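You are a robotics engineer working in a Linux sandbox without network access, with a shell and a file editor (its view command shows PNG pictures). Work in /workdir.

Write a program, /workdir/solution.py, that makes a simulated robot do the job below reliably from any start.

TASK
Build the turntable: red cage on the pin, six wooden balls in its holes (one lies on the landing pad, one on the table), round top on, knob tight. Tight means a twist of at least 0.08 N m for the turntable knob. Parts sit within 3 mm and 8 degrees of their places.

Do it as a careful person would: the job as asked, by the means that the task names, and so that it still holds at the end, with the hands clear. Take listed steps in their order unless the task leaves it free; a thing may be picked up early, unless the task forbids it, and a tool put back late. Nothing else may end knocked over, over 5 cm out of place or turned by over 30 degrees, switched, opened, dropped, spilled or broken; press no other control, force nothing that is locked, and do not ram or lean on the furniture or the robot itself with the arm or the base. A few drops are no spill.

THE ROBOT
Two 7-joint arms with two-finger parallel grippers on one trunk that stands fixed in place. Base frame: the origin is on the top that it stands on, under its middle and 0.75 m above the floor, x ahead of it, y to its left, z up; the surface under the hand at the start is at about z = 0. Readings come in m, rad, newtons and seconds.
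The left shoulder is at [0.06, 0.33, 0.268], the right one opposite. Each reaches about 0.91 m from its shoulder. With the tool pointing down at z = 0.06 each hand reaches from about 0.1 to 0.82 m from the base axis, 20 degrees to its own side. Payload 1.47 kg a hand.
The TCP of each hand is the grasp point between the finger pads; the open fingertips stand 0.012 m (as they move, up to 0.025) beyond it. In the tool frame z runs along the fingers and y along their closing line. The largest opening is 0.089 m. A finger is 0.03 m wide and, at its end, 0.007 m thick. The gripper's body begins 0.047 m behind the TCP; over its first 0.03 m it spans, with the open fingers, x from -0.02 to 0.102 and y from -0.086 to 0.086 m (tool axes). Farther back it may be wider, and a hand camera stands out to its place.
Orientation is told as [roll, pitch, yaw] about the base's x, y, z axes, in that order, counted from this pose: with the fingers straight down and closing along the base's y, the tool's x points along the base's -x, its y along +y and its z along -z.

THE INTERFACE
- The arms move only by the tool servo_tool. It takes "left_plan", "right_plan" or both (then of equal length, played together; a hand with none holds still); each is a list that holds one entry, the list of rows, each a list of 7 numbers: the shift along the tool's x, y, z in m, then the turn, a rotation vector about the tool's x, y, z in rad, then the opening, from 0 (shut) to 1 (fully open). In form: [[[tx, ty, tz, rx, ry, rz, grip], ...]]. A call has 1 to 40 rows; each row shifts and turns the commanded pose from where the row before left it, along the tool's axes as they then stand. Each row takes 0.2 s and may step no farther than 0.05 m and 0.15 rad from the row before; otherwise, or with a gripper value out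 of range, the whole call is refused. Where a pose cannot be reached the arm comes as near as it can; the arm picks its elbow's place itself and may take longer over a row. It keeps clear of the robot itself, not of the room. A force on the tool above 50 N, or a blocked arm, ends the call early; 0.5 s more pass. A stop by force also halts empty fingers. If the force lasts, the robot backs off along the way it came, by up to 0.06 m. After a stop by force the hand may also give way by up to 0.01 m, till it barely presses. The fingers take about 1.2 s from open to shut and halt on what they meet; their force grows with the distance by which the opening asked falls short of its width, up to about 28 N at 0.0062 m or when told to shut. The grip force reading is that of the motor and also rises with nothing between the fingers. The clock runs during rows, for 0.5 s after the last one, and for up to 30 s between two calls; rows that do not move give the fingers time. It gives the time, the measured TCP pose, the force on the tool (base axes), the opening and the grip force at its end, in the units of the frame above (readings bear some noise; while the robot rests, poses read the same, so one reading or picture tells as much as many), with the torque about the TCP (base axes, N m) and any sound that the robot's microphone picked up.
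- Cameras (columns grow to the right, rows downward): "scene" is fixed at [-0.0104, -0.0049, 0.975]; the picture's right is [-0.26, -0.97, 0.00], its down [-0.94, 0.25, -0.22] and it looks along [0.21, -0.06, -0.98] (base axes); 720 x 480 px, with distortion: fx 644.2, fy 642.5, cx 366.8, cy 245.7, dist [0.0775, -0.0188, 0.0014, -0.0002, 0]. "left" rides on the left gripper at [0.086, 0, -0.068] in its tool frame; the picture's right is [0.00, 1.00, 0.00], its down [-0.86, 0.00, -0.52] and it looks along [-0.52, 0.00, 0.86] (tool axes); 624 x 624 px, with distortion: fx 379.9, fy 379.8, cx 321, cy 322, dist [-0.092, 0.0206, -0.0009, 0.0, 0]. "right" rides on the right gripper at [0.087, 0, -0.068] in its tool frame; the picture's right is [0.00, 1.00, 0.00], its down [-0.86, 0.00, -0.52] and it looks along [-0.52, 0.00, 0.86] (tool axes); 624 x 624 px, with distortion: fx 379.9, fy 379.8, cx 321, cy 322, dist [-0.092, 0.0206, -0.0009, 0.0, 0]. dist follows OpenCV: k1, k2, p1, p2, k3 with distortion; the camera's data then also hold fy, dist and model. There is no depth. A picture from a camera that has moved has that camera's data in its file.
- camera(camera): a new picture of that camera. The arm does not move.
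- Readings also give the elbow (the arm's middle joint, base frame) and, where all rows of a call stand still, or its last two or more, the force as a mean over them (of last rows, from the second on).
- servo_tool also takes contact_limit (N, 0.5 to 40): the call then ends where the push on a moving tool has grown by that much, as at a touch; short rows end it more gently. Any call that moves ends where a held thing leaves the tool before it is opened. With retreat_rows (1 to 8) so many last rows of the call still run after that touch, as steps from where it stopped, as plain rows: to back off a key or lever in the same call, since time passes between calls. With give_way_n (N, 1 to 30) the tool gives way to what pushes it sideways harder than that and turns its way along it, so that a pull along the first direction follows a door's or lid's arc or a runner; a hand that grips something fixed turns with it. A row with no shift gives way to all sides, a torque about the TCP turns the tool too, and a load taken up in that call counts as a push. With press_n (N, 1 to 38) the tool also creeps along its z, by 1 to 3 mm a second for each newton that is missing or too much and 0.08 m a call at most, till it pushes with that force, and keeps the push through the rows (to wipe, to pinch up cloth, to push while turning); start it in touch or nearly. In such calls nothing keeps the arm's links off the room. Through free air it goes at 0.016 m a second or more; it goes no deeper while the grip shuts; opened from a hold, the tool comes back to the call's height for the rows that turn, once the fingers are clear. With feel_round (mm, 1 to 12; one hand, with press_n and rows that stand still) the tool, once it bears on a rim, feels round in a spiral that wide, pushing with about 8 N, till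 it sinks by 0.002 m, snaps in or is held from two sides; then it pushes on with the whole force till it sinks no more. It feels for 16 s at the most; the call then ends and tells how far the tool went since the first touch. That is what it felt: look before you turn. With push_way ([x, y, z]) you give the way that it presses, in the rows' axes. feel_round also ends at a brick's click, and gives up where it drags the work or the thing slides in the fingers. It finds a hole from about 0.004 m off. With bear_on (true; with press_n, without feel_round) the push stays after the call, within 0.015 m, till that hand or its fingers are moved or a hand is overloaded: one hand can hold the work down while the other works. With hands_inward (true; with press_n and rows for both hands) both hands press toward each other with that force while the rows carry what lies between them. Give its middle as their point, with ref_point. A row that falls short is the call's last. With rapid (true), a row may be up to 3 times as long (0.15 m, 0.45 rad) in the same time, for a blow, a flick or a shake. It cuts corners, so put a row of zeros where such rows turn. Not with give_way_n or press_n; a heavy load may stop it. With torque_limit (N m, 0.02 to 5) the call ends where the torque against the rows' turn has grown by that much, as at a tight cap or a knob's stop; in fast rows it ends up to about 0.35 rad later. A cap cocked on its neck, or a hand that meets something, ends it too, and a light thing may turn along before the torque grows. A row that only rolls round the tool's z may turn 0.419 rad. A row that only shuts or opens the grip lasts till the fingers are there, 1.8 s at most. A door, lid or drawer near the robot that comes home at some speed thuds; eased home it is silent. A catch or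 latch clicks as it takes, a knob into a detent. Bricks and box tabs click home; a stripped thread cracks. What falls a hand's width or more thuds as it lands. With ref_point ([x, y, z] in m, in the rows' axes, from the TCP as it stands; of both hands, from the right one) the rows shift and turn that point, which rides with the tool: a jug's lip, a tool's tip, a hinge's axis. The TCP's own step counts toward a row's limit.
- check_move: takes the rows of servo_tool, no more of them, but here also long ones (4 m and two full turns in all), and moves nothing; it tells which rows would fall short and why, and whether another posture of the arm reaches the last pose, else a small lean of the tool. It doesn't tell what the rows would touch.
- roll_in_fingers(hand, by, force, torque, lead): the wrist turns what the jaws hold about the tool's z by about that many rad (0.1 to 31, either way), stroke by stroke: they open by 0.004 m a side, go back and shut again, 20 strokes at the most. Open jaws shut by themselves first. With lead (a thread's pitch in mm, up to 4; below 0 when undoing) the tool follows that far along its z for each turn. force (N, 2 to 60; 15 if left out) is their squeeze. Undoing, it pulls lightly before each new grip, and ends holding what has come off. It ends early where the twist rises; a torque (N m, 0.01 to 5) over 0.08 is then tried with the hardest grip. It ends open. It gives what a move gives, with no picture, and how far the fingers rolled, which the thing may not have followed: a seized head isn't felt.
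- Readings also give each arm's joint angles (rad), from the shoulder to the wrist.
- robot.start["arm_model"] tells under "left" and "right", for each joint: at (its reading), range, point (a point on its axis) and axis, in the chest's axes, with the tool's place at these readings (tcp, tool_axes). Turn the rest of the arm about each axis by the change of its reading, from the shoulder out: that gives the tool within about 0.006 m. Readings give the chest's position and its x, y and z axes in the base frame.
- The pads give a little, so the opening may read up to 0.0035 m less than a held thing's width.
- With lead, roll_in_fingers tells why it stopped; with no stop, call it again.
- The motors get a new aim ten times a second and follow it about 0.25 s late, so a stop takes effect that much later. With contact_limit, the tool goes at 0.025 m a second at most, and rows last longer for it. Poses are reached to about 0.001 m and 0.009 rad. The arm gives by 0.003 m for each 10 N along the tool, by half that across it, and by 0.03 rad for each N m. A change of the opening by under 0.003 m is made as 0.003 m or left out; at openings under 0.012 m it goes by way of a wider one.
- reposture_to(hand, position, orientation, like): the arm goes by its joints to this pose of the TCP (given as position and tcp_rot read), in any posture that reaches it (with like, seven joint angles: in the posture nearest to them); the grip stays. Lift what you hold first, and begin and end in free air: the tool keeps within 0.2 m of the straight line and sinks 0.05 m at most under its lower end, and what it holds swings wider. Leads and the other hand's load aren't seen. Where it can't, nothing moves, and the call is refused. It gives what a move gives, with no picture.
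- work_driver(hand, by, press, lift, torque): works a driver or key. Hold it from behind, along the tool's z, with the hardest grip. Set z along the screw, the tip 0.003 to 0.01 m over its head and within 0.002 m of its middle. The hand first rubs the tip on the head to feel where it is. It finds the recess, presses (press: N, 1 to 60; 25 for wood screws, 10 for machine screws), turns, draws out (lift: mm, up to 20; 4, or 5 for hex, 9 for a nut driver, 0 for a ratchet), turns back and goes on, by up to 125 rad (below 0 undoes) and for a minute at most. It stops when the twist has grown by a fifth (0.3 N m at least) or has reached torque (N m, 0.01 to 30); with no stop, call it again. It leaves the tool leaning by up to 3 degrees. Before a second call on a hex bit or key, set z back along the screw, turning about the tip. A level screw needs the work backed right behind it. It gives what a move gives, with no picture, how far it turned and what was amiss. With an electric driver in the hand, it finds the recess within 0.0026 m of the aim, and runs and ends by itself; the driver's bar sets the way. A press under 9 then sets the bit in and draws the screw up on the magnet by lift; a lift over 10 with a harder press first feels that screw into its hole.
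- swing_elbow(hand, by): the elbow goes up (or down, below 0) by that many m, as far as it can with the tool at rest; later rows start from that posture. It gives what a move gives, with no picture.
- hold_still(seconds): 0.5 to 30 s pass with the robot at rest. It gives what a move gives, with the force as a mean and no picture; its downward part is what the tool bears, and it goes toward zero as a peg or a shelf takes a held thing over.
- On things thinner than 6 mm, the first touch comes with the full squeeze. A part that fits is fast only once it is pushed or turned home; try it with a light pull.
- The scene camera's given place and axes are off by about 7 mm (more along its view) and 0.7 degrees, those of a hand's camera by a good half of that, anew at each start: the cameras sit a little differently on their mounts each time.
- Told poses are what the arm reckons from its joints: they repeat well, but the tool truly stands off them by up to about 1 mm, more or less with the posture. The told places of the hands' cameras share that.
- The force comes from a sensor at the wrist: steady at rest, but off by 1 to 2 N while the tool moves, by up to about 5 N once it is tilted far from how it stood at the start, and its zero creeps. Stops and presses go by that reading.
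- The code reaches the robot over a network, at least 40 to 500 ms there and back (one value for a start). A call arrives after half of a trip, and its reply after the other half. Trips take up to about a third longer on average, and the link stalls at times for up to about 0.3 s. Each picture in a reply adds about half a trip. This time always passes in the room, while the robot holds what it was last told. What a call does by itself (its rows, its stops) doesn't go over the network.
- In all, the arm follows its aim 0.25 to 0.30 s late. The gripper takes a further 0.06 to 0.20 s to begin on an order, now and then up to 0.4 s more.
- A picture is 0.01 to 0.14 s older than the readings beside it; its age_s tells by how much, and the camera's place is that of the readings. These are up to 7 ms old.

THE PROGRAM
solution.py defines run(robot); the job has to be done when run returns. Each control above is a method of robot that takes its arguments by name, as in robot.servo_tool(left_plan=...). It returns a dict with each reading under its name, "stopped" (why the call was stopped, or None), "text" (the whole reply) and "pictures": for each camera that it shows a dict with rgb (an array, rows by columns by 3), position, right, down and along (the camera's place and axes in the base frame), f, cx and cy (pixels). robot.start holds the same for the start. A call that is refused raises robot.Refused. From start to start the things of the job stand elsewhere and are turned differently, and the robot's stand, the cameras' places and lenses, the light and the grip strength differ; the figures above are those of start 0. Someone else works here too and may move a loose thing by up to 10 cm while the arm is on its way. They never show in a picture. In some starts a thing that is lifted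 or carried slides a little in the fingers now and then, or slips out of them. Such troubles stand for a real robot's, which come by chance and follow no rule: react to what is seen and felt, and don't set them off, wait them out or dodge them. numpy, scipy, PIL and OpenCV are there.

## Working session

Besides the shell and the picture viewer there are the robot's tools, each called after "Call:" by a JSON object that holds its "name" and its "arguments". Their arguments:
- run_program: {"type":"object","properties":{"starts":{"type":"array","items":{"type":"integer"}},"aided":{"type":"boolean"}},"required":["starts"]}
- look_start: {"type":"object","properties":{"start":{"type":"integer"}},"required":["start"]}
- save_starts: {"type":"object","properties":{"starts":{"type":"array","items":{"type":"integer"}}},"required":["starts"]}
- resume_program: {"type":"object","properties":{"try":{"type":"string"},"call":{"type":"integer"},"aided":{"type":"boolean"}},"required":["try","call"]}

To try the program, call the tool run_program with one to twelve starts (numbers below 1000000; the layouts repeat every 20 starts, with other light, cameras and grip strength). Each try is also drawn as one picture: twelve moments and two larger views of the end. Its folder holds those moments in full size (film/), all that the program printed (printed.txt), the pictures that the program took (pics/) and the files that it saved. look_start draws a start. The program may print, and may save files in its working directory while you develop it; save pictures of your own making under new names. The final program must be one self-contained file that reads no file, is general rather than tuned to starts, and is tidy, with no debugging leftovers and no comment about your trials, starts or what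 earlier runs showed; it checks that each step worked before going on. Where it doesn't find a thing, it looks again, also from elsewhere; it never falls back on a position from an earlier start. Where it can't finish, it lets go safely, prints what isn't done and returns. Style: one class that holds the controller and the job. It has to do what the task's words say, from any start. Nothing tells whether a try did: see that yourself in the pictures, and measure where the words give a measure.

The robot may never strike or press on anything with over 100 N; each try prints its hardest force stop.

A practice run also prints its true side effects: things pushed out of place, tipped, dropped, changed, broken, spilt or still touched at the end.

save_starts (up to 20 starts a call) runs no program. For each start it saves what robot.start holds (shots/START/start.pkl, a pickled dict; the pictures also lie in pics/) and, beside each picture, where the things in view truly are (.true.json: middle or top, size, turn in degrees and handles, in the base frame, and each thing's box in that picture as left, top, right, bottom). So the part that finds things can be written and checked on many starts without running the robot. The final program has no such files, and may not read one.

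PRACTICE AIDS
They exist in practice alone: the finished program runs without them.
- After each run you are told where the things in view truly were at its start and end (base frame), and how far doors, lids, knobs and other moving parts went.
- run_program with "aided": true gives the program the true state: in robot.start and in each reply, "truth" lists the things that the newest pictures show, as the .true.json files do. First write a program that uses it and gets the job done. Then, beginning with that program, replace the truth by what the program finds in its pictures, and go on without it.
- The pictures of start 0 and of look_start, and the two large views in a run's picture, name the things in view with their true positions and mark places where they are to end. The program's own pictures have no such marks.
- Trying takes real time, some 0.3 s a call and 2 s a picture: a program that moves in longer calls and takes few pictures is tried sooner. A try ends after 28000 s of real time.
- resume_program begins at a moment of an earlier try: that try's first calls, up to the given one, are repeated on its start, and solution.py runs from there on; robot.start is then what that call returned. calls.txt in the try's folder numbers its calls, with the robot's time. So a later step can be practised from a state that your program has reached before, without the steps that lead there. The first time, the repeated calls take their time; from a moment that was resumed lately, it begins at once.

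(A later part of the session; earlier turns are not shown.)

```bash
cd /workdir && python3 sm.py runs/017* && cat main.py
```

```text
017_start120 SCc+. . Bb+. b+. b+. b+. b+. b+. Tt+. Kk+. .  | cf 0 cpu 62 pics 78 calls 379 | The turntable is built.
017_start201 SCc+. . Bb+. b+. b+. b+. b+. b+. Tt+. Kk+. .  | cf 0 cpu 53 pics 76 calls 372 | The turntable is built.
017_start205 SCc+. . Bb+. b+. b+. b+. b+. b+. Tt+. Kk+. .  | cf 0 cpu 55 pics 76 calls 387 | The turntable is built.
017_start206 SCc+. . Bb+. b+. b+. b NOGRASP@168 b NOGRASP@181 b NOGRASP@191 b NOGRASP@204 b NOGRASP@214 b+. b+~. Bb NOGRASP@284 b NOGRASP@297 b NOGRASP@307 b NOGRASP@320 b NOGRASP@330 Bb NOGRASP@350 Bb NOGRASP@366 BBBBBb NOGRASP@413 Bb NOGRASP@432 BBBBB | cf 0 cpu 93 pics 116 calls 466 | Not done: six balls in the cage, top on, knob tight (no loose ball could be found and grasped).
017_start210 SCc+. . Bb+. b+. b+~. b+. b+. b+. Tt+(push). Kk+. .  | cf 0 cpu 60 pics 76 calls 378 | The turntable is built.
017_start211 SCc+. . Bb+. b+. b+. b+. b+. b+. Tt+(push). Kk+. .  | cf 0 cpu 51 pics 76 calls 368 | The turntable is built.
017_start212 SCc+. . Bb+. b+. b+. b+. b+. bBb+. Tt+. Kk+. .  | cf 0 cpu 61 pics 80 calls 382 | The turntable is built.
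017_start213 SCc+. . Bb+. b+. b+. b+. b+. b+. Tt+. Kk+~. .  | cf 0 cpu 56 pics 76 calls 372 | The turntable is built.
"""Builds the turntable: cage on the pin, six balls in its holes, round top on, knob tight.

Every part is found by fitting its round outlines to the edges in the hand cameras' pictures.
A part's state is [x, y, z, slope of its axis along x, slope along y, turn about its axis].
A tool pose is (position, matrix whose columns are the tool's axes). Units: m, rad, N.
"""
from contextlib import suppress
from types import SimpleNamespace

import cv2
import numpy as np
from scipy.ndimage import map_coordinates
from scipy.optimize import least_squares
from scipy.spatial.transform import Rotation

UP = np.array([0.0, 0.0, 1.0])

# The robot. BODY outlines the underside of a gripper and its camera in the tool frame.
SHOULDERS = {"left": np.array([0.06, 0.33, 0.268]), "right": np.array([0.06, -0.33, 0.268])}
PARKS = {"left": np.array([0.3, 0.24, 0.3]), "right": np.array([0.27, -0.55, 0.33])}
SIDES = {"left": 1, "right": -1}
OTHER = {"left": "right", "right": "left"}
POSTS = np.array([[0.06, 0.33], [0.0, 0.0], [0.06, -0.33]])
CAMERA = np.array([0.086, 0.0, -0.068])
BODY = np.array([(x, y, -0.047) for x in (-0.025, 0.025) for y in (-0.07, -0.035, 0, 0.035, 0.07)]
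                + [(x, y, -0.047) for x in (0.05, 0.078, 0.104) for y in (-0.02, 0.02)])
WIDEST = 0.089

# How it works: distances of the camera, places round the stand to search, and grasping.
FAR, NEAR = 0.38, 0.32
LOOKOUTS = np.array([(0.07, 0.2, 0), (0.07, -0.12, 0), (0.0, 0.0, 0.045), (0.0, 0.35, 0),
                     (0.22, 0.1, 0), (0.22, -0.2, 0), (0.03, -0.36, 0)])
CALIBRATION_VIEWS = ((0.3, 0.0, 0.7), (0.2, -0.25, 0.7), (0.22, 0.25, 1.8), (0.21, 0.0, 2.9))
YAWS = np.radians(np.arange(-180, 180, 10))
LEANS = np.arange(-7, 10) * 0.07
TRAVEL_HEIGHT, CLEAR_HEIGHT = 0.125, 0.27
SLACK = 0.014
TRIES = 5
FIRM_TWIST = 0.2

# The parts. A disc's origin is the middle of its upper face, a ball's or the knob's its centre.
BALL_RADIUS = 0.0095
HOLE_CIRCLE = 0.035
PIN_TIP = 0.049

# The height of each origin over the stand's board when the turntable is built.
SEATS = {"stand": 0.0, "cage": 0.009, "ball": 0.0095, "top": 0.025, "knob": 0.0455}

# Per part: its width in the grip, how far below its origin the fingertips go and its foot lies,
# and the lookout to search first.
PARTS = {
    "cage": SimpleNamespace(width=0.028, depth=-0.002, foot=0.009, lookout=0),
    "ball": SimpleNamespace(width=0.019, depth=0.005, foot=0.0095, lookout=0),
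    "top": SimpleNamespace(width=0.036, depth=-0.002, foot=0.006, lookout=1),
    "knob": SimpleNamespace(width=0.028, depth=0.004, foot=0.008, lookout=0),
}

# Colour steps from the inside of an outline to its outside; the best row counts.
WOOD = np.array([[0.8, 0.5, -0.3], [-0.3, 0.3, 0.9]])
RED = np.array([[0.7, -0.9, 0.0]])
LIGHT = np.array([[0.6, 0.6, 0.6]])
ANY = np.vstack([LIGHT, WOOD, RED, -LIGHT, -WOOD, -RED])

# Outlines: (radius, height over the origin, side, colour step, number of the cage's hole).
# Side 1 shows only on the half that faces the camera, -1 only on the far half, 0 all round.
OUTLINES = {
    "stand": [(0.056, 0.0, 0, WOOD, None), (0.0336, 0.0, 0, LIGHT, None),
              (0.0365, 0.0, 0, -LIGHT, None)],
    "stand rim": [(0.056, 0.0, 0, WOOD, None)],
    "cage": [(0.05, 0.0, -1, RED, None), (0.05, -0.0043, 1, RED, None)]
    + [(0.0101, height, side, -RED, hole)
       for hole in range(6) for height, side in ((0.0, 1), (-0.0043, -1))],
    "top": [(0.054, 0.0, 0, WOOD, None), (0.0055, 0.012, 0, -LIGHT, None)],
    "top rim": [(0.054, 0.0, 0, WOOD, None)],
    "cage rim": [(0.05, 0.0, 0, RED, None)],
    "knob": [(0.013, 0.008, -1, -LIGHT, None), (0.013, -0.008, 1, -LIGHT, None)],
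    "ball": [(BALL_RADIUS, 0.0, 0, ANY, None)],
}
DISCS = ("stand", "cage", "top")
FACE_RADII = {"stand": (0.025, 0.045), "cage": (0.01, 0.02), "top": (0.03, 0.043),
              "knob": (0.004, 0.009), "ball": (0.0025, 0.005)}
SPOTS = 0.28 * np.array([(x, y) for x in range(-3, 4) for y in range(-3, 4) if x * x + y * y <= 9])
CLEAR = {"stand": 0.4, "cage": 0.5, "top": 0.55, "knob": 0.22, "ball": 0.36}
USUAL_HEIGHT = {"stand": 0.0385, "cage": 0.013, "top": 0.014, "knob": 0.012, "ball": 0.016}


def unit(vector):
    return vector / np.maximum(np.linalg.norm(vector, axis=-1, keepdims=True), 1e-12)


def heading(angle):
    return np.stack([np.cos(angle), np.sin(angle), np.zeros_like(angle)], axis=-1)


def gap(a, b):
    """Distance between two places, seen from above."""
    return np.linalg.norm(np.asarray(a)[..., :2] - np.asarray(b)[..., :2], axis=-1)


def upright(point):
    """The state of a part that stands level at this point."""
    return np.r_[point[:3], 0.0, 0.0, 0.0]


def axis_of(state):
    return unit(np.concatenate([state[..., 3:5], np.ones_like(state[..., :1])], axis=-1))


def across(axis):
    """Two directions at right angles to an axis and to each other."""
    second = unit(np.cross(axis, [1.0, 0.0, 0.0]))
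    return np.cross(second, axis), second


def make_view(picture, mount):
    """A picture with its camera; mount is the camera's shift and turn from its told place."""
    left, _, right = np.linalg.svd(np.array([picture[k] for k in ("right", "down", "along")]).T)
    return SimpleNamespace(
        rgb=cv2.GaussianBlur(np.asarray(picture["rgb"], np.float32), (0, 0), 0.8),
        told_place=np.array(picture["position"], float), told_axes=left @ right, mount=mount,
        focal=np.array([picture["f"], picture.get("fy", picture["f"])]),
        centre=np.array([picture["cx"], picture["cy"]]),
        dist=np.array(picture.get("dist", np.zeros(5)), float), grain={})


def eye(view):
    return view.told_place + view.told_axes @ view.mount[:3]


def project(view, points):
    """The pixels of points in the base frame; those far out of view land outside the picture."""
    local = (points - eye(view)) @ view.told_axes @ Rotation.from_rotvec(view.mount[3:]).as_matrix()
    x, y = (np.clip(local[..., i] / np.maximum(local[..., 2], 1e-3), -1.3, 1.3) for i in (0, 1))
    k1, k2, p1, p2, k3 = view.dist
    r2 = x * x + y * y
    radial = 1 + r2 * (k1 + r2 * (k2 + r2 * k3))
    bent = [x * radial + 2 * p1 * x * y + p2 * (r2 + 2 * x * x),
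            y * radial + 2 * p2 * x * y + p1 * (r2 + 2 * y * y)]
    return np.stack(bent, axis=-1) * view.focal + view.centre


def in_picture(view, pixels, margin=3):
    return np.all((pixels > margin) & (pixels < np.array(view.rgb.shape[1::-1]) - 1 - margin), -1)


def sample(image, pixels):
    where = [pixels[..., 1], pixels[..., 0]]
    return np.stack([map_coordinates(image[..., i], where, order=1, mode="nearest")
                     for i in range(image.shape[2])], axis=-1)


def outline(view, kind, state, count=48):
    """Pixels [..., outline, point], outward normals and visibility of a part's outlines."""
    middle = state[..., None, :3]
    axis = unit(eye(view) - middle) if kind == "ball" else axis_of(state)[..., None, :]
    first, second = across(axis)
    angles = np.linspace(0, 2 * np.pi, count, endpoint=False)[:, None]
    outward = np.cos(angles) * first + np.sin(angles) * second
    circles, shown = [], []
    for radius, height, side, _, hole in OUTLINES[kind]:
        points = middle + height * axis + radius * outward
        if hole is not None:
            angle = state[..., None, 5:] + hole * np.pi / 3
            points = points + HOLE_CIRCLE * (np.cos(angle) * first + np.sin(angle) * second)
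        circles.append(points)
        shown.append(side * np.sum(outward * (eye(view) - points), axis=-1) >= 0)
    pixels = project(view, np.stack(circles, axis=-3))
    along = unit(np.roll(pixels, -1, axis=-2) - np.roll(pixels, 1, axis=-2))
    normals = np.stack([-along[..., 1], along[..., 0]], axis=-1)
    return pixels, normals, np.stack(shown, axis=-2)


def edge_grain(view, blur):
    """Per pixel the doubled direction of the colour edge: of length near 1 on any clear edge,
    and near 0 on smooth shading."""
    if blur not in view.grain:
        image = cv2.GaussianBlur(np.sqrt(view.rgb + 8), (0, 0), blur)
        dy, dx = np.gradient(image, axis=(0, 1))
        xx, yy, xy = (dx * dx).sum(-1), (dy * dy).sum(-1), (dx * dy).sum(-1)
        energy = xx + yy + 1e-9
        weight = 1 / (energy + 0.015 / blur)
        if blur < 1:
            weight *= np.clip(2 - 2 * cv2.GaussianBlur(energy, (0, 0), 2) / energy, 0, 1)
        view.grain[blur] = np.dstack([xx - yy, 2 * xy]) * weight[..., None]
    return view.grain[blur]


def outline_score(view, kind, states, blur):
    """For each state, how well edges run along its outlines: up to 1."""
    scores = []
    for batch in np.array_split(states, len(states) // 2000 + 1):
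        pixels, normals, shown = outline(view, kind, batch, 24)
        grain = sample(edge_grain(view, blur), pixels)
        x, y = normals[..., 0], normals[..., 1]
        agree = (x * x - y * y) * grain[..., 0] + 2 * x * y * grain[..., 1]
        scores.append((agree * shown * in_picture(view, pixels)).sum((1, 2)) / shown.sum((1, 2)))
    return np.concatenate(scores)


def find_edges(view, kind, state, reach):
    """The strongest fitting edge within reach pixels across each point of the outlines."""
    pixels, normals, shown = outline(view, kind, state)
    steps = np.arange(-reach - 1.5, reach + 1.6, 0.5)
    colours = sample(view.rgb, pixels[..., None, :] + normals[..., None, :] * steps[:, None])
    falls = colours[..., :-4, :] - colours[..., 4:, :]
    strength = np.stack([(fall @ line[3].T).max(-1) for fall, line in zip(falls, OUTLINES[kind])])
    best = strength[..., 1:-1].argmax(-1)[..., None] + 1
    before, peak, after = (np.take_along_axis(strength, best + i, -1)[..., 0] for i in (-1, 0, 1))
    bend = np.minimum(before - 2 * peak + after, -1e-6)
    offset = steps[best[..., 0] + 2] + np.clip(0.25 * (before - after) / bend, -0.5, 0.5)
    found = shown & in_picture(view, pixels) & (peak > np.maximum(3.0, np.maximum(before, after)))
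    return SimpleNamespace(pixels=pixels + normals * offset[..., None], normals=normals,
                           shown=shown, found=found, offset=offset)


def misfit(views, kind, state, edges):
    return np.concatenate([((outline(view, kind, state)[0] - e.pixels) * e.normals).sum(-1)[e.found]
                           for view, e in zip(views, edges)])


def support(view, kind, state):
    """The share of a part's visible outlines that lies on edges of the right colours."""
    edges = find_edges(view, kind, state, 3)
    slack = max(1.2, 0.0006 * view.focal[0] / np.linalg.norm(eye(view) - state[:3]))
    return (edges.found & (abs(edges.offset) < slack)).sum() / edges.shown.sum()


def fit(views, kind, guess, spread, reaches, mount_spread=np.zeros(6)):
    """The state near guess that suits the edges. With mount_spread it also adjusts the mount."""
    mount = views[0].mount
    start, spread = np.r_[guess, mount], np.r_[spread, mount_spread]
    free = np.diag(spread)[spread > 0]

    def state_at(change):
        values = start + change @ free
        mount[:] = values[6:]
        return values[:6]

    change = np.zeros(len(free))
    for reach in reaches:
        edges = [find_edges(view, kind, state_at(change), reach) for view in views]
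        change = least_squares(lambda c: np.r_[misfit(views, kind, state_at(c), edges), 0.3 * c],
                               change, loss="cauchy", f_scale=0.2 * reach, max_nfev=15).x
    return state_at(change)


def varied(state, *ways):
    """All states made by adding to state one row of each list of changes."""
    states = state[None]
    for changes in ways:
        states = (states[:, None] + changes[None]).reshape(-1, 6)
    return states


def shifts(direction, reach, step):
    """Changes of a state along a direction, which may leave out the state's last entries."""
    count = int(round(reach / step))
    return np.arange(-count, count + 1)[:, None] * step * np.pad(direction, (0, 6 - len(direction)))


def has_colour(kind, colours):
    red, green, blue = np.moveaxis(colours + 1.0, -1, 0)
    if kind == "cage":
        return (green < 0.52 * red) & (blue > 0.55 * green)
    if kind == "knob":
        return (red < 110) & (green > 0.72 * red) & (green < 1.2 * red) & (blue > 0.55 * red)
    pale = (red > 50) & (green > 0.68 * red) & (green < 1.03 * red) & (blue > 0.38 * red)
    return pale & ((blue < 0.86 * red) | (red > 240))


def ring_pixels(view, states, radii):
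    """The pixels on level rings round each state."""
    ring = (np.array(radii)[:, None, None] * heading(np.arange(8) * np.pi / 4)).reshape(-1, 3)
    return project(view, states[..., None, :3] + ring)


def roundness(view, states):
    """For each state, how much the picture is shaded like a ball lit from some side: up to 1.
    It goes by blue, which is the last colour to be overexposed on wood."""
    middle = states[:, None, :3]
    first, second = across(unit(eye(view) - middle))
    points = middle + BALL_RADIUS * (SPOTS[:, :1] * first + SPOTS[:, 1:] * second)
    shade = sample(view.rgb[..., 2:], project(view, points))[..., 0] + 1
    shade = shade / shade.mean(-1, keepdims=True) - 1
    normals = np.c_[SPOTS, np.sqrt(1 - (SPOTS ** 2).sum(-1))]
    lit = np.vstack([np.maximum(normals @ normals.T, 0) ** power for power in (0.6, 1.2, 2)])
    match = (shade @ unit(lit - lit.mean(-1, keepdims=True)).T).max(-1)
    return 1 - np.sqrt(1 - match ** 2 / ((shade ** 2).sum(-1) + 0.012))


def shape_score(view, kind, states):
    """For each state, how well the picture shows the part's shape there: up to about 1."""
    if kind in DISCS:
        return outline_score(view, kind + " rim", states, 3.0)
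    sharp = outline_score(view, kind, states, 0.7)
    if kind == "ball":
        return (sharp + outline_score(view, kind, states, 1.0)) / 2 + roundness(view, states) - 0.8
< truncated lines 307-677 >
...   and then all round again from another side, where fainter ones count too."""
        leads = self.leads[kind]
        offsets = sorted(LOOKOUTS, key=lambda offset: gap(offset, LOOKOUTS[PARTS[kind].lookout]))
        lookouts = [(np.r_[self.stand["left"][:2], USUAL_HEIGHT[kind]] + offset, yaw)
                    for yaw in (0.0, 1.2) for offset in offsets]
        yaw = 0.0
        while leads or lookouts:
            if not leads:
                target, yaw = lookouts.pop(0)
                found = self.spot(hand_for(target), kind, target, FAR, 0.3, yaw=yaw)
                leads += [seen.state for seen in found if self.is_loose(kind, seen.state)]
                continue
            target = leads.pop(0)
            least = CLEAR[kind] * (0.8 if yaw else 1.0)
            found = [seen for seen in self.spot(hand_for(target), kind, target, NEAR, 0.12, yaw=yaw)
                     if seen.clarity > least and self.is_loose(kind, seen.state)]
            if found:
                seen = min(found, key=lambda seen: gap(seen.state, target))
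                leads[:] = [lead for lead in leads if gap(lead, seen.state) > 0.015]
                if gap(seen.state, target) < 0.03:
                    yield hand_for(target), seen
                else:
                    leads.insert(0, seen.state)

    # Handling

    def holds(self, hand, kind):
        return -0.0045 < self.reading(hand, "width") - PARTS[kind].width < 0.002

    def plan_grasp(self, hand, kind, seen, failed_yaws):
        """The best option to grasp a sighted part, or None."""
        stand, options = self.stand[hand], []
        axis = axis_of(seen.state) if np.hypot(*seen.state[3:5]) > 0.025 else UP
        for lean in [0.0] if kind == "knob" else LEANS:
            hold = hold_point(kind, lean)
            if kind != "ball" and not self.pin_poses(hand, kind, hold, lean):
                continue
            for yaw in YAWS:
                axes = orient(yaw, lean, axis)
                pose = seen.state[:3] - axes @ hold, axes
                body = pose[0] + BODY @ axes.T
                clear = np.where(gap(body, stand) < 0.025, PIN_TIP, SEATS["top"]) + 0.005
                on_stand = np.any((gap(body, stand) < 0.065) & (body[:, 2] < stand[2] + clear))
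                cost = (max(2 * lean, -4 * lean) + 0.3 * abs(yaw) + 3 * on_stand
                        + sum(np.cos(yaw - failed) ** 2 for failed in failed_yaws)
                        + clutter(seen.views, pose, seen.state, PARTS[kind].width + SLACK))
                options.append(option(cost, *pose, lean=lean))
        return self.choose(hand, options)

    def grasp(self, hand, kind, seen, plan):
        """Checks from close by that the part is still there, and takes it. Tells whether it did."""
        (position, axes), lean = plan.pose, plan.lean
        opening = self.opening[hand] = PARTS[kind].width + SLACK
        self.move(hand, *plan.route[:-2], (np.r_[position[:2], CLEAR_HEIGHT - 0.02], axes))
        if not self.move(hand, (position + 0.04 * axis_of(seen.state), axes), step=0.005, contact_limit=4):
            view = self.snap(hand)
            state = measure([view, *seen.views], kind, seen.state,
                            [(UP, 0.007), ([1, 0], 0.002), ([0, 1], 0.002)], most_tilt=0.0)
            state = fit([view], kind, state, [0.001] * 3 + [0] * 3, (4, 2))
            if support(view, kind, state) > 0.25:
                hold = hold_point(kind, lean)
                goal = state[:3] - axes @ hold
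                if self.steer(hand, (goal, axes), step=0.004, contact_limit=4):
                    self.shift(hand, 0.0015 * UP)
                if self.aim[hand][0][2] < goal[2] + 0.004:
                    self.grip(hand, 0.0)
                    if self.holds(hand, kind):
                        self.held = SimpleNamespace(hand=hand, kind=kind, lean=lean, point=hold)
                        return True
                    self.grip(hand, opening)
        self.shift(hand, UP * (CLEAR_HEIGHT - self.aim[hand][0][2]))
        return False

    def fetch(self, kind):
        """Finds a loose part of this kind and grasps it."""
        failed_yaws = []
        for hand, seen in self.sightings(kind):
            plan = self.plan_grasp(hand, kind, seen, failed_yaws)
            if plan is None:
                hand = OTHER[hand]
                plan = self.plan_grasp(hand, kind, seen, failed_yaws)
            if plan is not None:
                if self.grasp(hand, kind, seen, plan):
                    return
                failed_yaws.append(yaw_of(hand, plan.pose))
                if len(failed_yaws) < TRIES:
                    self.leads[kind].insert(0, seen.state)
        raise RuntimeError(f"no loose {kind} could be found and grasped")

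    def sweep(self, hand):
        """The longest run of yaws, clockwise, that the hand can take at the pin."""
        centre = self.stand[hand] + 0.07 * UP
        yaws = bearing(hand, centre) + np.arange(5.2, 0.8, -0.125)
        blocked = [i for i, yaw in enumerate(yaws) if not within_reach(hand, (centre, orient(yaw)))]
        return max(np.split(yaws, blocked), key=len)[1:]

    def pin_poses(self, hand, kind, point, lean):
        """The options (cost, pose) for holding a part over the pin and lowering it to its seat."""
        stand, part, options = self.stand[hand], PARTS[kind], []
        best_yaw = max(self.sweep(hand), default=0.0) if kind == "knob" else 0.0
        for yaw in YAWS:
            axes = orient(yaw, lean)
            if within_reach(hand, (stand + UP * SEATS[kind] - axes @ point, axes)):
                hover = stand + UP * (PIN_TIP + part.foot + 0.012)
                options.append(option(0.3 * abs(wrapped(yaw - best_yaw)), hover - axes @ point, axes))
        return options

    def still_held(self):
        """Whether the part is still in the fingers. If not, notes where to look for it."""
        hand, kind = self.held.hand, self.held.kind
        if self.reply["stopped"]:
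            self.grip(hand, 0.0)
        if not self.holds(hand, kind):
            self.leads[kind].insert(0, upright([*self.pose(hand)[0][:2], USUAL_HEIGHT[kind]]))
            self.held = None
        return self.held is not None

    def carry(self, options):
        """Takes the held part to the best of the options and sees how it sits in the fingers.
        Gives that option, or None if the part was lost on the way."""
        held = self.held
        choice = self.choose(held.hand, options)
        if choice is None:
            raise RuntimeError(f"the {held.kind} can't be brought to the stand")
        self.move(held.hand, *choice.route, step=0.025)
        if not self.still_held():
            return None
        position, axes = self.pose(held.hand)
        state = measure_held(self.snap(held.hand), held.kind, position + axes @ held.point, axes[:, 1])
        held.point, held.axis = axes.T @ (state[:3] - position), axes.T @ axis_of(state)
        return choice

    def holding_at(self, place):
        """The pose near the present one that holds the part level at this place."""
        axes = self.aim[self.held.hand][1]
        axes = turned(np.cross(axes @ self.held.axis, UP)) @ axes
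        return place - axes @ self.held.point, axes

    def release(self, hand):
        self.grip(hand, min(self.reading(hand, "width") + 0.007, WIDEST))
        self.held = None
        self.shift(hand, 0.06 * UP)

    def lower_on_pin(self, height, slack):
        """Brings the held part down the pin to within slack of this height over the stand, feeling
        for the hole where it catches. Tells whether it got there; with no stand under it, it is
        put down."""
        held = self.held
        hand, stand = held.hand, self.stand[held.hand]
        for _ in range(3):
            if not self.carry(self.pin_poses(hand, held.kind, held.point, held.lean)):
                return False
            for above in (0.007, 0.003):
                self.steer(hand, self.holding_at(stand + UP * (PIN_TIP + PARTS[held.kind].foot + above)),
                           contact_limit=4)
            low, push = self.holding_at(stand + UP * height)[0][2], self.pressing(hand, 5)
            for coaxing in (push, dict(push, feel_round=4), dict(push, feel_round=4), None):
                touched = self.shift(hand, UP * (low - 0.009 - self.pose(hand)[0][2]), step=0.0015,
                                     contact_limit=3)
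                if not touched and self.pose(hand)[0][2] < low - 0.007:
                    self.put_down()
                    return False
                if not self.still_held():
                    return False
                if self.pose(hand)[0][2] < low + slack:
                    return True
                if coaxing:
                    self.move(hand, self.aim[hand], rest=4, **coaxing)
        raise RuntimeError(f"the {held.kind} does not go on the pin")

    # The job

    def mount_disc(self, kind):
        """Puts the cage or the top on the pin, and tells whether it then sits there."""
        self.fetch(kind)
        if self.lower_on_pin(SEATS[kind], 0.006):
            self.release(self.held.hand)
        return self.seated(kind)

    def mount_cage(self):
        for _ in range(TRIES):
            if self.mount_disc("cage"):
                return
            self.seated("stand")
        raise RuntimeError("the cage does not sit on the pin")

    def drop_in(self, holes):
        """Sets the held ball into one of these holes, with the fingers along the ring of holes."""
        hand = self.held.hand
        options = []
        for angle in holes:
            hole = self.stand[hand] + HOLE_CIRCLE * heading(angle) + UP * (SEATS["ball"] + 0.0065)
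            for swing in (0.0, -0.25, 0.25):
                for yaw in (angle + swing, angle + swing + np.pi):
                    axes = orient(yaw, self.held.lean)
                    options.append(option(0.3 * abs(wrapped(yaw)) + abs(swing),
                                          hole + 0.02 * UP - axes @ self.held.point, axes, hole=hole))
        choice = self.carry(options)
        if choice:
            position, axes = self.holding_at(choice.hole)
            position[2] = max(position[2], choice.pose[0][2] - 0.02)
            if not self.steer(hand, (position + 0.01 * UP, axes), contact_limit=4):
                self.steer(hand, (position, axes), step=0.004, contact_limit=4)
            self.release(hand)

    def load_balls(self):
        for _ in range(6 + 2 * TRIES):
            cage = self.seated("cage")
            if not cage:
                raise RuntimeError("the cage is no longer seen on the pin")
            holes = empty_holes(cage.views, cage.state)
            if len(holes) == 0:
                return
            self.fetch("ball")
            self.drop_in(holes)
        raise RuntimeError("the balls do not stay in the cage")

    def mount_top(self):
        for _ in range(TRIES):
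            if self.mount_disc("top"):
                return
            if self.seated("cage"):
                self.load_balls()
        raise RuntimeError("the top does not sit on the balls")

    def stroke(self, hand, point, push):
        """Turns the gripped knob, which lies at this point of the tool, as far as the wrist goes.
        Tells whether it resisted."""
        position, axes = self.aim[hand]
        knob, start = position + axes @ point, yaw_of(hand, self.aim[hand])
        poses = [(knob - orient(yaw) @ point, orient(yaw)) for yaw in self.sweep(hand) if yaw < start]
        return self.move(hand, self.aim[hand], *poses, torque_limit=0.1, **push)

    def start_knob(self):
        """Sets the knob on the pin's thread and gives it a first turn."""
        for _ in range(TRIES):
            self.fetch("knob")
            hand = self.held.hand
            push = self.pressing(hand, 3)
            if self.lower_on_pin(PIN_TIP + 0.003, 0.003):
                self.stroke(hand, self.held.point, push)
                self.release(hand)
            if self.seated("knob", proud=0.006):
                return
            self.seated("top")
        raise RuntimeError("the knob does not take the thread")

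    def tighten(self, hand):
        """Grips the knob hard and turns it on in small steps. Tells whether it bore a firm twist."""
        unloaded = self.reading(hand, "ft_torque")[2]
        self.grip(hand, 0.0)
        for _ in range(14):
            position, axes = self.aim[hand]
            self.move(hand, (position, turned(-0.025 * UP) @ axes))
            if self.reading(hand, "ft_torque")[2] - unloaded > FIRM_TWIST:
                return True
        return False

    def run_down(self, hand):
        """Turns the knob down its thread, stroke by stroke, and tells whether it got tight."""
        knob, point, axes = PARTS["knob"], hold_point("knob", 0.0), orient(self.sweep(hand)[0])
        centre = self.stand[hand] + UP * (SEATS["knob"] + point[2] + 0.002)
        approach = self.choose(hand, [option(0.0, centre + 0.03 * UP, axes)])
        if approach is None:
            return False
        self.opening[hand] = knob.width + SLACK
        self.move(hand, *approach.route)
        resists = False
        for _ in range(24):
            self.steer(hand, (centre, axes), contact_limit=4)
            push = self.pressing(hand, 3)
            self.grip(hand, knob.width - 0.004)
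            if not self.holds(hand, "knob"):
                break
            if resists and self.tighten(hand):
                return True
            resists = self.stroke(hand, point, push)
            self.grip(hand, knob.width + SLACK)
            self.steer(hand, (centre + 0.004 * UP, axes))
        return False

    def fasten_knob(self):
        self.start_knob()
        for _ in range(3):
            tight = self.run_down("left")
            self.release("left")
            if self.seated("knob") and tight:
                return
        raise RuntimeError("the knob does not get tight")

    def put_down(self):
        """Lowers whatever is held until it rests on something, and lets go."""
        if self.held:
            self.shift(self.held.hand, -UP * self.aim[self.held.hand][0][2], step=0.004, contact_limit=3)
            self.release(self.held.hand)

    def build(self):
        steps = [("finding the stand", self.find_stand),
                 ("cage on the pin", self.mount_cage),
                 ("six balls in the cage", self.load_balls),
                 ("top on", self.mount_top),
                 ("knob tight", self.fasten_knob)]
        try:
            while steps:
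                steps[0][1]()
                steps.pop(0)
            print("The turntable is built.")
        except (RuntimeError, self.robot.Refused) as trouble:
            print(f"Not done: {', '.join(name for name, _ in steps)} ({trouble}).")
            self.put_down()
        for hand in SHOULDERS:
            self.park(hand)


def run(robot):
    TurntableBuilder(robot).build()
```

```bash
cd /workdir && sed -n 305,680p main.py
```

```text
    face = sample(view.rgb, ring_pixels(view, states[fits], FACE_RADII[kind]))
    coloured = has_colour(kind, face).mean(-1) > 0.6
    if kind == "knob":
        around = sample(view.rgb, ring_pixels(view, states[fits], [0.022]))
        around /= face.mean(-2, keepdims=True) + 1
        coloured &= ((around.mean(-1) > 1.15) | (around[..., 2] > 1.15 * around[..., 0])).mean(-1) > 0.4
    fits[fits] = coloured
    scores = np.zeros(len(states))
    scores[fits] = shape_score(view, kind, states[fits])
    return scores


def candidates(view, kind, around, reach):
    """The states at which a part of this kind seems to lie near a point, best first."""
    step = (4.0 if kind in DISCS else 1.5) * (eye(view)[2] - around[2]) / view.focal[0]
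    states = varied(upright(around), shifts([1, 0], reach, step), shifts([0, 1], reach, step))
    scores, found = likeness(view, kind, states), []
    while len(found) < 25 and scores.max() > 0.5 * CLEAR[kind]:
        found.append(states[scores.argmax()])
        scores[gap(states, found[-1]) < 1.5 * OUTLINES[kind][0][0]] = 0
    return found


def best_of(views, kind, states):
    return states[sum(shape_score(view, kind, states) for view in views).argmax()]


def measure(views, kind, guess, leeway, most_tilt=0.4):
    """The state of a part near guess; leeway lists (direction, how far off it may be that way)."""
    pixel = np.linalg.norm(guess[:3] - eye(views[0])) / views[0].focal[0]
    step = pixel * (4.0 if kind in DISCS else 1.2)
    ways = [shifts(direction, reach, step) for direction, reach in leeway]
    if kind not in DISCS:
        state = best_of(views, kind, varied(guess, *ways))
        return fit(views, kind, state, [0.003, 0.003, 0.003, 0, 0, 0], (1.5, 1.5))
    tilt = 0.0 if kind == "stand" else most_tilt
    ways += [shifts([0, 0, 0, 1], tilt, 0.1), shifts([0, 0, 0, 0, 1], tilt, 0.1)]
    state = best_of(views, kind, varied(guess, *ways))
    state = fit(views, kind + " rim", state, [0.01, 0.01, 0.01, tilt, tilt, 0], (6, 3))
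    if kind == "cage":
        turns = varied(state, shifts([0, 0, 0, 0, 0, 1], 0.52, 0.03))
        state = turns[sum(outline_score(view, kind, turns, 1.5) for view in views).argmax()]
    return fit(views, kind, state, [0.01, 0.01, 0.01, tilt, tilt, 0.2 * (kind == "cage")], (4, 2))


def measure_held(view, kind, expected, closing):
    """The state of a part between fingers that close along a line; it may have slid in them."""
    sight = unit(expected - eye(view))
    leeway = [(np.cross(sight, closing), 0.01), (closing, 0.001), (sight, 0.001 if kind == "ball" else 0.007)]
    states = [upright(expected)] + [measure([view], kind, upright(expected), leeway, tilt) for tilt in (0, 0.3)]
    _, level, tilted = (support(view, kind, state) for state in states)
    return states[np.argmax([0.3, level, tilted - 0.1])]


def clarity_of(views, kind, state):
    """How clearly all the views show such a part at this state: up to 1."""
    likenesses = [likeness(view, kind, state[None])[0] for view in views]
    return min(np.mean(likenesses), np.mean([support(view, kind, state) for view in views]))


def find_parts(views, kind, around, reach):
    """The sightings of a kind of part that two views give within reach of a point, clearest first."""
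    sightings = []
    for first, second in (views, views[::-1]):
        for guess in candidates(first, kind, around, reach):
            sight = guess[:3] - eye(first)
            if all(np.linalg.norm(np.cross(seen.state[:3] - guess[:3], unit(sight))) > 0.008
                   for seen in sightings):
                play = 0.008 * np.linalg.norm(sight)
                state = measure([first, second], kind, guess,
                                [(unit(sight), 0.03), ([1, 0], play), ([0, 1], play)])
                clarity = clarity_of(views, kind, state)
                if clarity > 0.72 * CLEAR[kind] and all(gap(state, seen.state) > 0.01 for seen in sightings):
                    sightings.append(SimpleNamespace(state=state, clarity=clarity, views=views))
    return sorted(sightings, key=lambda seen: -seen.clarity)


def shows_floor(colours):
    """Whether colours are those of the bare table or of the mat."""
    red, green, blue = np.moveaxis(colours + 1.0, -1, 0)
    return ((blue < 0.5 * green) & (green > 0.42 * red)) | (green + blue > 2.1 * red + 5)


def empty_holes(views, cage):
    """The angles of the holes whose red far wall shows, as no ball hides it."""
    angles = cage[5] + np.arange(6) * np.pi / 3
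    holes = cage[:3] + HOLE_CIRCLE * heading(angles)
    empty = np.zeros(6, bool)
    for view in views:
        away = np.arctan2(*(holes - eye(view)).T[1::-1])[:, None] + np.linspace(-0.4, 0.4, 5)
        walls = sample(view.rgb, project(view, holes[:, None] + 0.0097 * heading(away)))
        empty |= has_colour("cage", walls).mean(-1) > 0.5
    return angles[empty]


def wrapped(angle):
    return (angle + np.pi) % (2 * np.pi) - np.pi


def turned(rotation_vector):
    return Rotation.from_rotvec(rotation_vector).as_matrix()


def orient(yaw, lean=0.0, axis=UP):
    """Tool axes for fingers that point down an axis; a lean above 0 raises the camera."""
    closing = unit(np.cross(axis, heading(yaw)))
    return np.column_stack([np.cross(axis, closing), closing, -axis]) @ turned([0, lean, 0])


def bearing(hand, point):
    return np.arctan2(*(point - SHOULDERS[hand])[1::-1])


def yaw_of(hand, pose, swivel=np.pi):
    """The tool's yaw, counted so that it lies within half a turn of this swivel from the arm."""
    middle = bearing(hand, pose[0]) + swivel
    return middle + wrapped(np.arctan2(-pose[1][0, 1], pose[1][1, 1]) - middle)


def within_reach(hand, pose):
    """Whether the wrist can take this pose, clear of the robot's posts and of the parked hand."""
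    position, axes = pose
    flange = position - 0.247 * axes[:, 2] - SHOULDERS[hand]
    outward = unit(flange * [1, 1, 0])
    wrist = flange - 0.076 * unit(outward - axes[:, 2] * (outward @ axes[:, 2]))
    body = position + BODY @ axes.T
    return (abs(yaw_of(hand, pose) - bearing(hand, position) - np.pi) < np.pi - 0.3
            and 0.15 < np.linalg.norm(wrist) < 0.63 and wrist @ outward > 0.06
            and gap(body[:, None], POSTS).min() > 0.085
            and np.linalg.norm(body - SHOULDERS[OTHER[hand]], axis=-1).min() > 0.125
            and gap(position, PARKS[OTHER[hand]]) > 0.24)


def hand_for(place):
    return "left" if place[1] > -0.2 else "right"


def option(cost, position, axes, **details):
    return SimpleNamespace(cost=cost, pose=(position, axes), **details)


def hold_point(kind, lean):
    """Where a part's origin belongs in the tool frame, given how deep the fingers may reach."""
    part = PARTS[kind]
    fingertips = np.sqrt(0.055 ** 2 - (part.width / 2 - 0.009) ** 2) - 0.03
    aside = -0.02 * lean
    return np.array([aside, 0.0, fingertips - part.depth + (0.015 - abs(aside)) * np.tan(abs(lean))])


def clutter(views, pose, state, opening):
    """How much the fingers and the gripper would overhang other things, above all dark ones."""
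    fingers = [(x, side * (opening / 2 + y), 0.02)
               for x in (-0.016, 0, 0.016) for y in (0.003, 0.01) for side in (-1, 1)]
    points = pose[0] + np.vstack([fingers, BODY]) @ pose[1].T
    weights = np.where(points[:, 2] < 0.06, 3.0, 0.5)
    points[:, 2] = state[2]
    colours = np.array([sample(view.rgb, project(view, points)) for view in views])
    taken = ~shows_floor(colours).any(0)
    dark = taken & (colours.max((0, 2)) < 70)
    return 3 * taken[:12].mean() + (weights * taken + 4 * dark)[12:].mean()


class TurntableBuilder:
    """Moves the two arms and builds the turntable with them."""

    def __init__(self, robot):
        self.robot = robot
        self.reply = robot.start
        self.aim = {hand: self.pose(hand) for hand in SHOULDERS}
        self.opening = dict.fromkeys(SHOULDERS, WIDEST)
        self.mount = {hand: np.zeros(6) for hand in SHOULDERS}
        self.stand = {}
        self.leads = {kind: [] for kind in PARTS}
        self.held = None

    # Moving

    def reading(self, hand, name):
        return np.array(self.reply[f"{hand}_{name}"], float)

    def pose(self, hand):
        turn = Rotation.from_euler("xyz", self.reading(hand, "tcp_rot")).as_matrix()
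        return self.reading(hand, "position"), turn @ orient(0.0)

    def rows(self, hand, poses, step, turn):
        """Rows through these poses that turn the wrist the way round that its joint allows."""
        position, axes = self.aim[hand]
        yaw = yaw_of(hand, self.aim[hand], np.pi + SIDES[hand] * self.reading(hand, "joint angles")[6])
        tilt = Rotation.from_matrix(orient(yaw).T @ axes).as_rotvec()
        rows = []
        for goal in poses:
            goal_yaw = yaw_of(hand, goal)
            goal_tilt = Rotation.from_matrix(orient(goal_yaw).T @ goal[1]).as_rotvec()
            count = 1 + int(max(np.linalg.norm(goal[0] - position) / step,
                                (abs(goal_yaw - yaw) + np.linalg.norm(goal_tilt - tilt)) / turn))
            for share in np.arange(1, count + 1) / count:
                after = orient(yaw + share * (goal_yaw - yaw)) @ turned(tilt + share * (goal_tilt - tilt))
                rows.append(np.r_[axes.T @ (goal[0] - position) / count,
                                  Rotation.from_matrix(axes.T @ after).as_rotvec(),
                                  self.opening[hand] / WIDEST].tolist())
                axes = after
            position, yaw, tilt = goal[0], goal_yaw, goal_tilt
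        return rows

    def move(self, hand, *poses, step=0.035, turn=0.13, rest=1, **limits):
        """Goes through the poses and tells whether a touch, a twist or a block ended that early."""
        rows = self.rows(hand, poses, step, turn)
        rows += [[0.0] * 6 + rows[-1][6:]] * rest
        for first in range(0, len(rows), 40):
            self.reply = self.robot.servo_tool(**{f"{hand}_plan": [rows[first:first + 40]]}, **limits)
            if self.reply["stopped"]:
                break
        stopped = bool(self.reply["stopped"])
        (position, axes), (true_position, true_axes) = poses[-1], self.pose(hand)
        lag = true_position - position
        if gap(true_position, position) > 0.003 or "feel_round" in limits:
            position = true_position
        elif stopped or "press_n" in limits or abs(lag[2]) > 0.003:
            position = position + UP * lag
        self.aim[hand] = position, true_axes if abs(true_axes - axes).max() > 0.02 else axes
        return stopped

    def shift(self, hand, offset, **manner):
        position, axes = self.aim[hand]
        return self.move(hand, (position + offset, axes), **manner)

    def steer(self, hand, pose, **manner):
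        """A move that makes up for how far the arm now stands off its aim."""
        lag = self.aim[hand][0] - self.pose(hand)[0]
        return self.move(hand, (pose[0] + lag, pose[1]), **manner)

    def pressing(self, hand, force):
        """The settings for pushing down with this force, allowing for the unloaded sensor's drift."""
        return {"press_n": max(1.0, force + self.reading(hand, "wrist_force")[2]),
                "push_way": (-self.aim[hand][1][2]).tolist()}

    def grip(self, hand, opening):
        self.opening[hand] = opening
        self.reply = self.robot.servo_tool(**{f"{hand}_plan": [[[0.0] * 6 + [opening / WIDEST]]]})

    def routes(self, hand, pose):
        """The ways to a pose: up, across above the work, and down. Near the other arm, a wide
        turn is made where the camera has room for it."""
        start, end = ((np.r_[position[:2], max(position[2], TRAVEL_HEIGHT)], axes)
                      for position, axes in (self.aim[hand], pose))
        yield start, end, pose
        post, middle = SHOULDERS[OTHER[hand]], (start[0] + end[0]) / 2
        if abs(yaw_of(hand, start) - yaw_of(hand, end)) > 0.5:
            for room, height in ((0.215, middle[2]), (0.32, CLEAR_HEIGHT)):
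                via = np.r_[post[:2] + unit((middle - post)[:2]) * max(room, gap(middle, post)), height]
                yield start, (via, start[1]), (via, end[1]), end, pose

    def raise_elbow(self, hand):
        """Undoes the sideways drift of the elbow, which would run the shoulder into its stop."""
        joints = self.reading(hand, "joint angles")
        if abs(joints[2]) > 0.4:
            position, axes = self.aim[hand]
            joints[[0, 2]] = -bearing(hand, position - 0.247 * axes[:, 2]), 0.0
            with suppress(self.robot.Refused):
                self.reply = self.robot.reposture_to(
                    hand=hand, position=position.tolist(), like=joints.tolist(),
                    orientation=Rotation.from_matrix(axes @ orient(0.0)).as_euler("xyz").tolist())

    def park(self, hand):
        """Takes a hand out of the way: up and away from the other arm, then to its own side."""
        for away in (0.04, 0.15):
            position, axes = self.aim[hand]
            if gap(position, PARKS[hand]) > 0.01:
                clear = position[:2] + away * unit((position - SHOULDERS[OTHER[hand]])[:2])
                self.move(hand, (np.r_[clear, max(position[2], CLEAR_HEIGHT)], axes),
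                          (PARKS[hand], orient(bearing(hand, PARKS[hand]) + 0.5 * SIDES[hand])))

    def choose(self, hand, options):
        """The cheapest of the options that the arm can reach, with its route, or None."""
        self.park(OTHER[hand])
        yaw = yaw_of(hand, self.aim[hand])
        options = [choice for choice in options if within_reach(hand, choice.pose)]
        options.sort(key=lambda choice: choice.cost + 0.1 * abs(yaw_of(hand, choice.pose) - yaw))
        for choice in options[:3] + options[3:60:6]:
            for choice.route in self.routes(hand, choice.pose):
                rows = self.rows(hand, choice.route, 0.15, 0.5)
                if "would fall short" not in self.robot.check_move(**{f"{hand}_plan": [rows]})["text"]:
                    return choice
        return None

    # Looking

    def snap(self, hand):
        return make_view(self.robot.camera(camera=hand)["pictures"][hand], self.mount[hand])

    def look(self, hand, target, distance, lean, yaw, aside=0.0):
        """A view of the target from about this distance, lean and yaw, or None if out of reach."""
        options = []
        for swing in YAWS:
            axes = orient(yaw + swing, lean)
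            for farther in (1.0, 1.25, 1.5):
                sight = np.array([-0.3, aside, 0.954]) * distance * farther
                options.append(option(abs(swing) + 2 * farther, target - axes @ (CAMERA + sight), axes))
        choice = self.choose(hand, options)
        if choice is None:
            return None
        self.opening[hand] = WIDEST
        self.move(hand, *choice.route)
        self.raise_elbow(hand)
        return self.snap(hand)

    def spot(self, hand, kind, target, distance, reach, lean=0.22, yaw=0.0):
        """Looks twice at the target; gives the parts of this kind within reach of it, the
        clearest first."""
        first = self.look(hand, target[:3], distance, lean, yaw, -0.17)
        second = first and self.look(hand, target[:3], distance, lean, yaw, 0.17)
        return find_parts([first, second], kind, target[:3], reach) if second else []

    def calibrate(self, hand, guess):
        """Learns from four views of the bare stand how this hand's camera sits, and where the
        stand is for this hand. Tells whether that worked."""
        views = [self.look(hand, guess, distance, lean, bearing(hand, guess) + SIDES[hand] * swivel)
                 for distance, lean, swivel in CALIBRATION_VIEWS]
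        if None in views:
            return False
        spread = np.repeat([0.004, 0.007], 3)
        state = fit(views, "stand rim", upright(guess), [0.01, 0.01, 0, 0, 0, 0], (24, 12, 5), spread)
        state = fit(views, "stand", state, [0.01, 0.01, 0.001, 0, 0, 0], (3, 2), spread)
        if min(support(view, "stand", state) for view in views) < 0.6:
            self.mount[hand][:] = 0
            return False
        self.stand[hand] = state[:3]
        return True

    def find_stand(self):
        """Finds the stand with its pin, and calibrates both hand cameras on it."""
        for offset in LOOKOUTS:
            target = np.r_[offset[:2] + [0.2, -0.42], USUAL_HEIGHT["stand"]]
            for seen in self.spot(hand_for(target), "stand", target, FAR, 0.3):
                guess = np.r_[seen.state[:2], target[2]]
                if self.calibrate("right", guess) and self.calibrate("left", self.stand["right"]):
                    return
        raise RuntimeError("the stand was not found")

    def seated(self, kind, proud=0.0):
        """The sighting of this part if it sits level on the pin, at most so far above its seat,
        else None. Follows the stand if that has been shifted."""
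        seat = self.stand["left"] + UP * SEATS[kind]
        for swivel in (0.7, 2.2):
            for seen in self.spot("left", kind, seat, 0.2, 0.12, -0.3, bearing("left", seat) + swivel):
                state, view = seen.state, seen.views[0]
                board = ring_pixels(view, np.r_[state[:2], self.stand["left"][2]], [0.053])
                if (seen.clarity > CLEAR[kind] and -0.0025 < state[2] - seat[2] < 0.0025 + proud
                        and np.hypot(*state[3:5]) < 0.07
                        and shows_floor(sample(view.rgb, board)).mean() < 0.3):
                    shifted = max(gap(state, seat) - 0.0005, 0) * unit((state[:3] - seat) * [1, 1, 0])
                    self.stand = {hand: place + shifted for hand, place in self.stand.items()}
                    return seen
        return None

    def is_loose(self, kind, state):
        """Whether a part lies about. A ball in the cage and the knob on its thread do not."""
        seat = self.stand["left"] + UP * SEATS[kind]
        in_place = gap(state, seat) < {"ball": 0.05, "knob": 0.008}.get(kind, 0.0)
        return state[2] > (seat[2] + 0.007 if in_place else 0.002)

    def sightings(self, kind):
        """Close sightings of loose parts of a kind: first where some were seen, then all round,
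        and then all round again from another side, where fainter ones count too."""
        leads = self.leads[kind]
        offsets = sorted(LOOKOUTS, key=lambda offset: gap(offset, LOOKOUTS[PARTS[kind].lookout]))
        lookouts = [(np.r_[self.stand["left"][:2], USUAL_HEIGHT[kind]] + offset, yaw)
                    for yaw in (0.0, 1.2) for offset in offsets]
        yaw = 0.0
        while leads or lookouts:
            if not leads:
                target, yaw = lookouts.pop(0)
                found = self.spot(hand_for(target), kind, target, FAR, 0.3, yaw=yaw)
                leads += [seen.state for seen in found if self.is_loose(kind, seen.state)]
                continue
            target = leads.pop(0)
```

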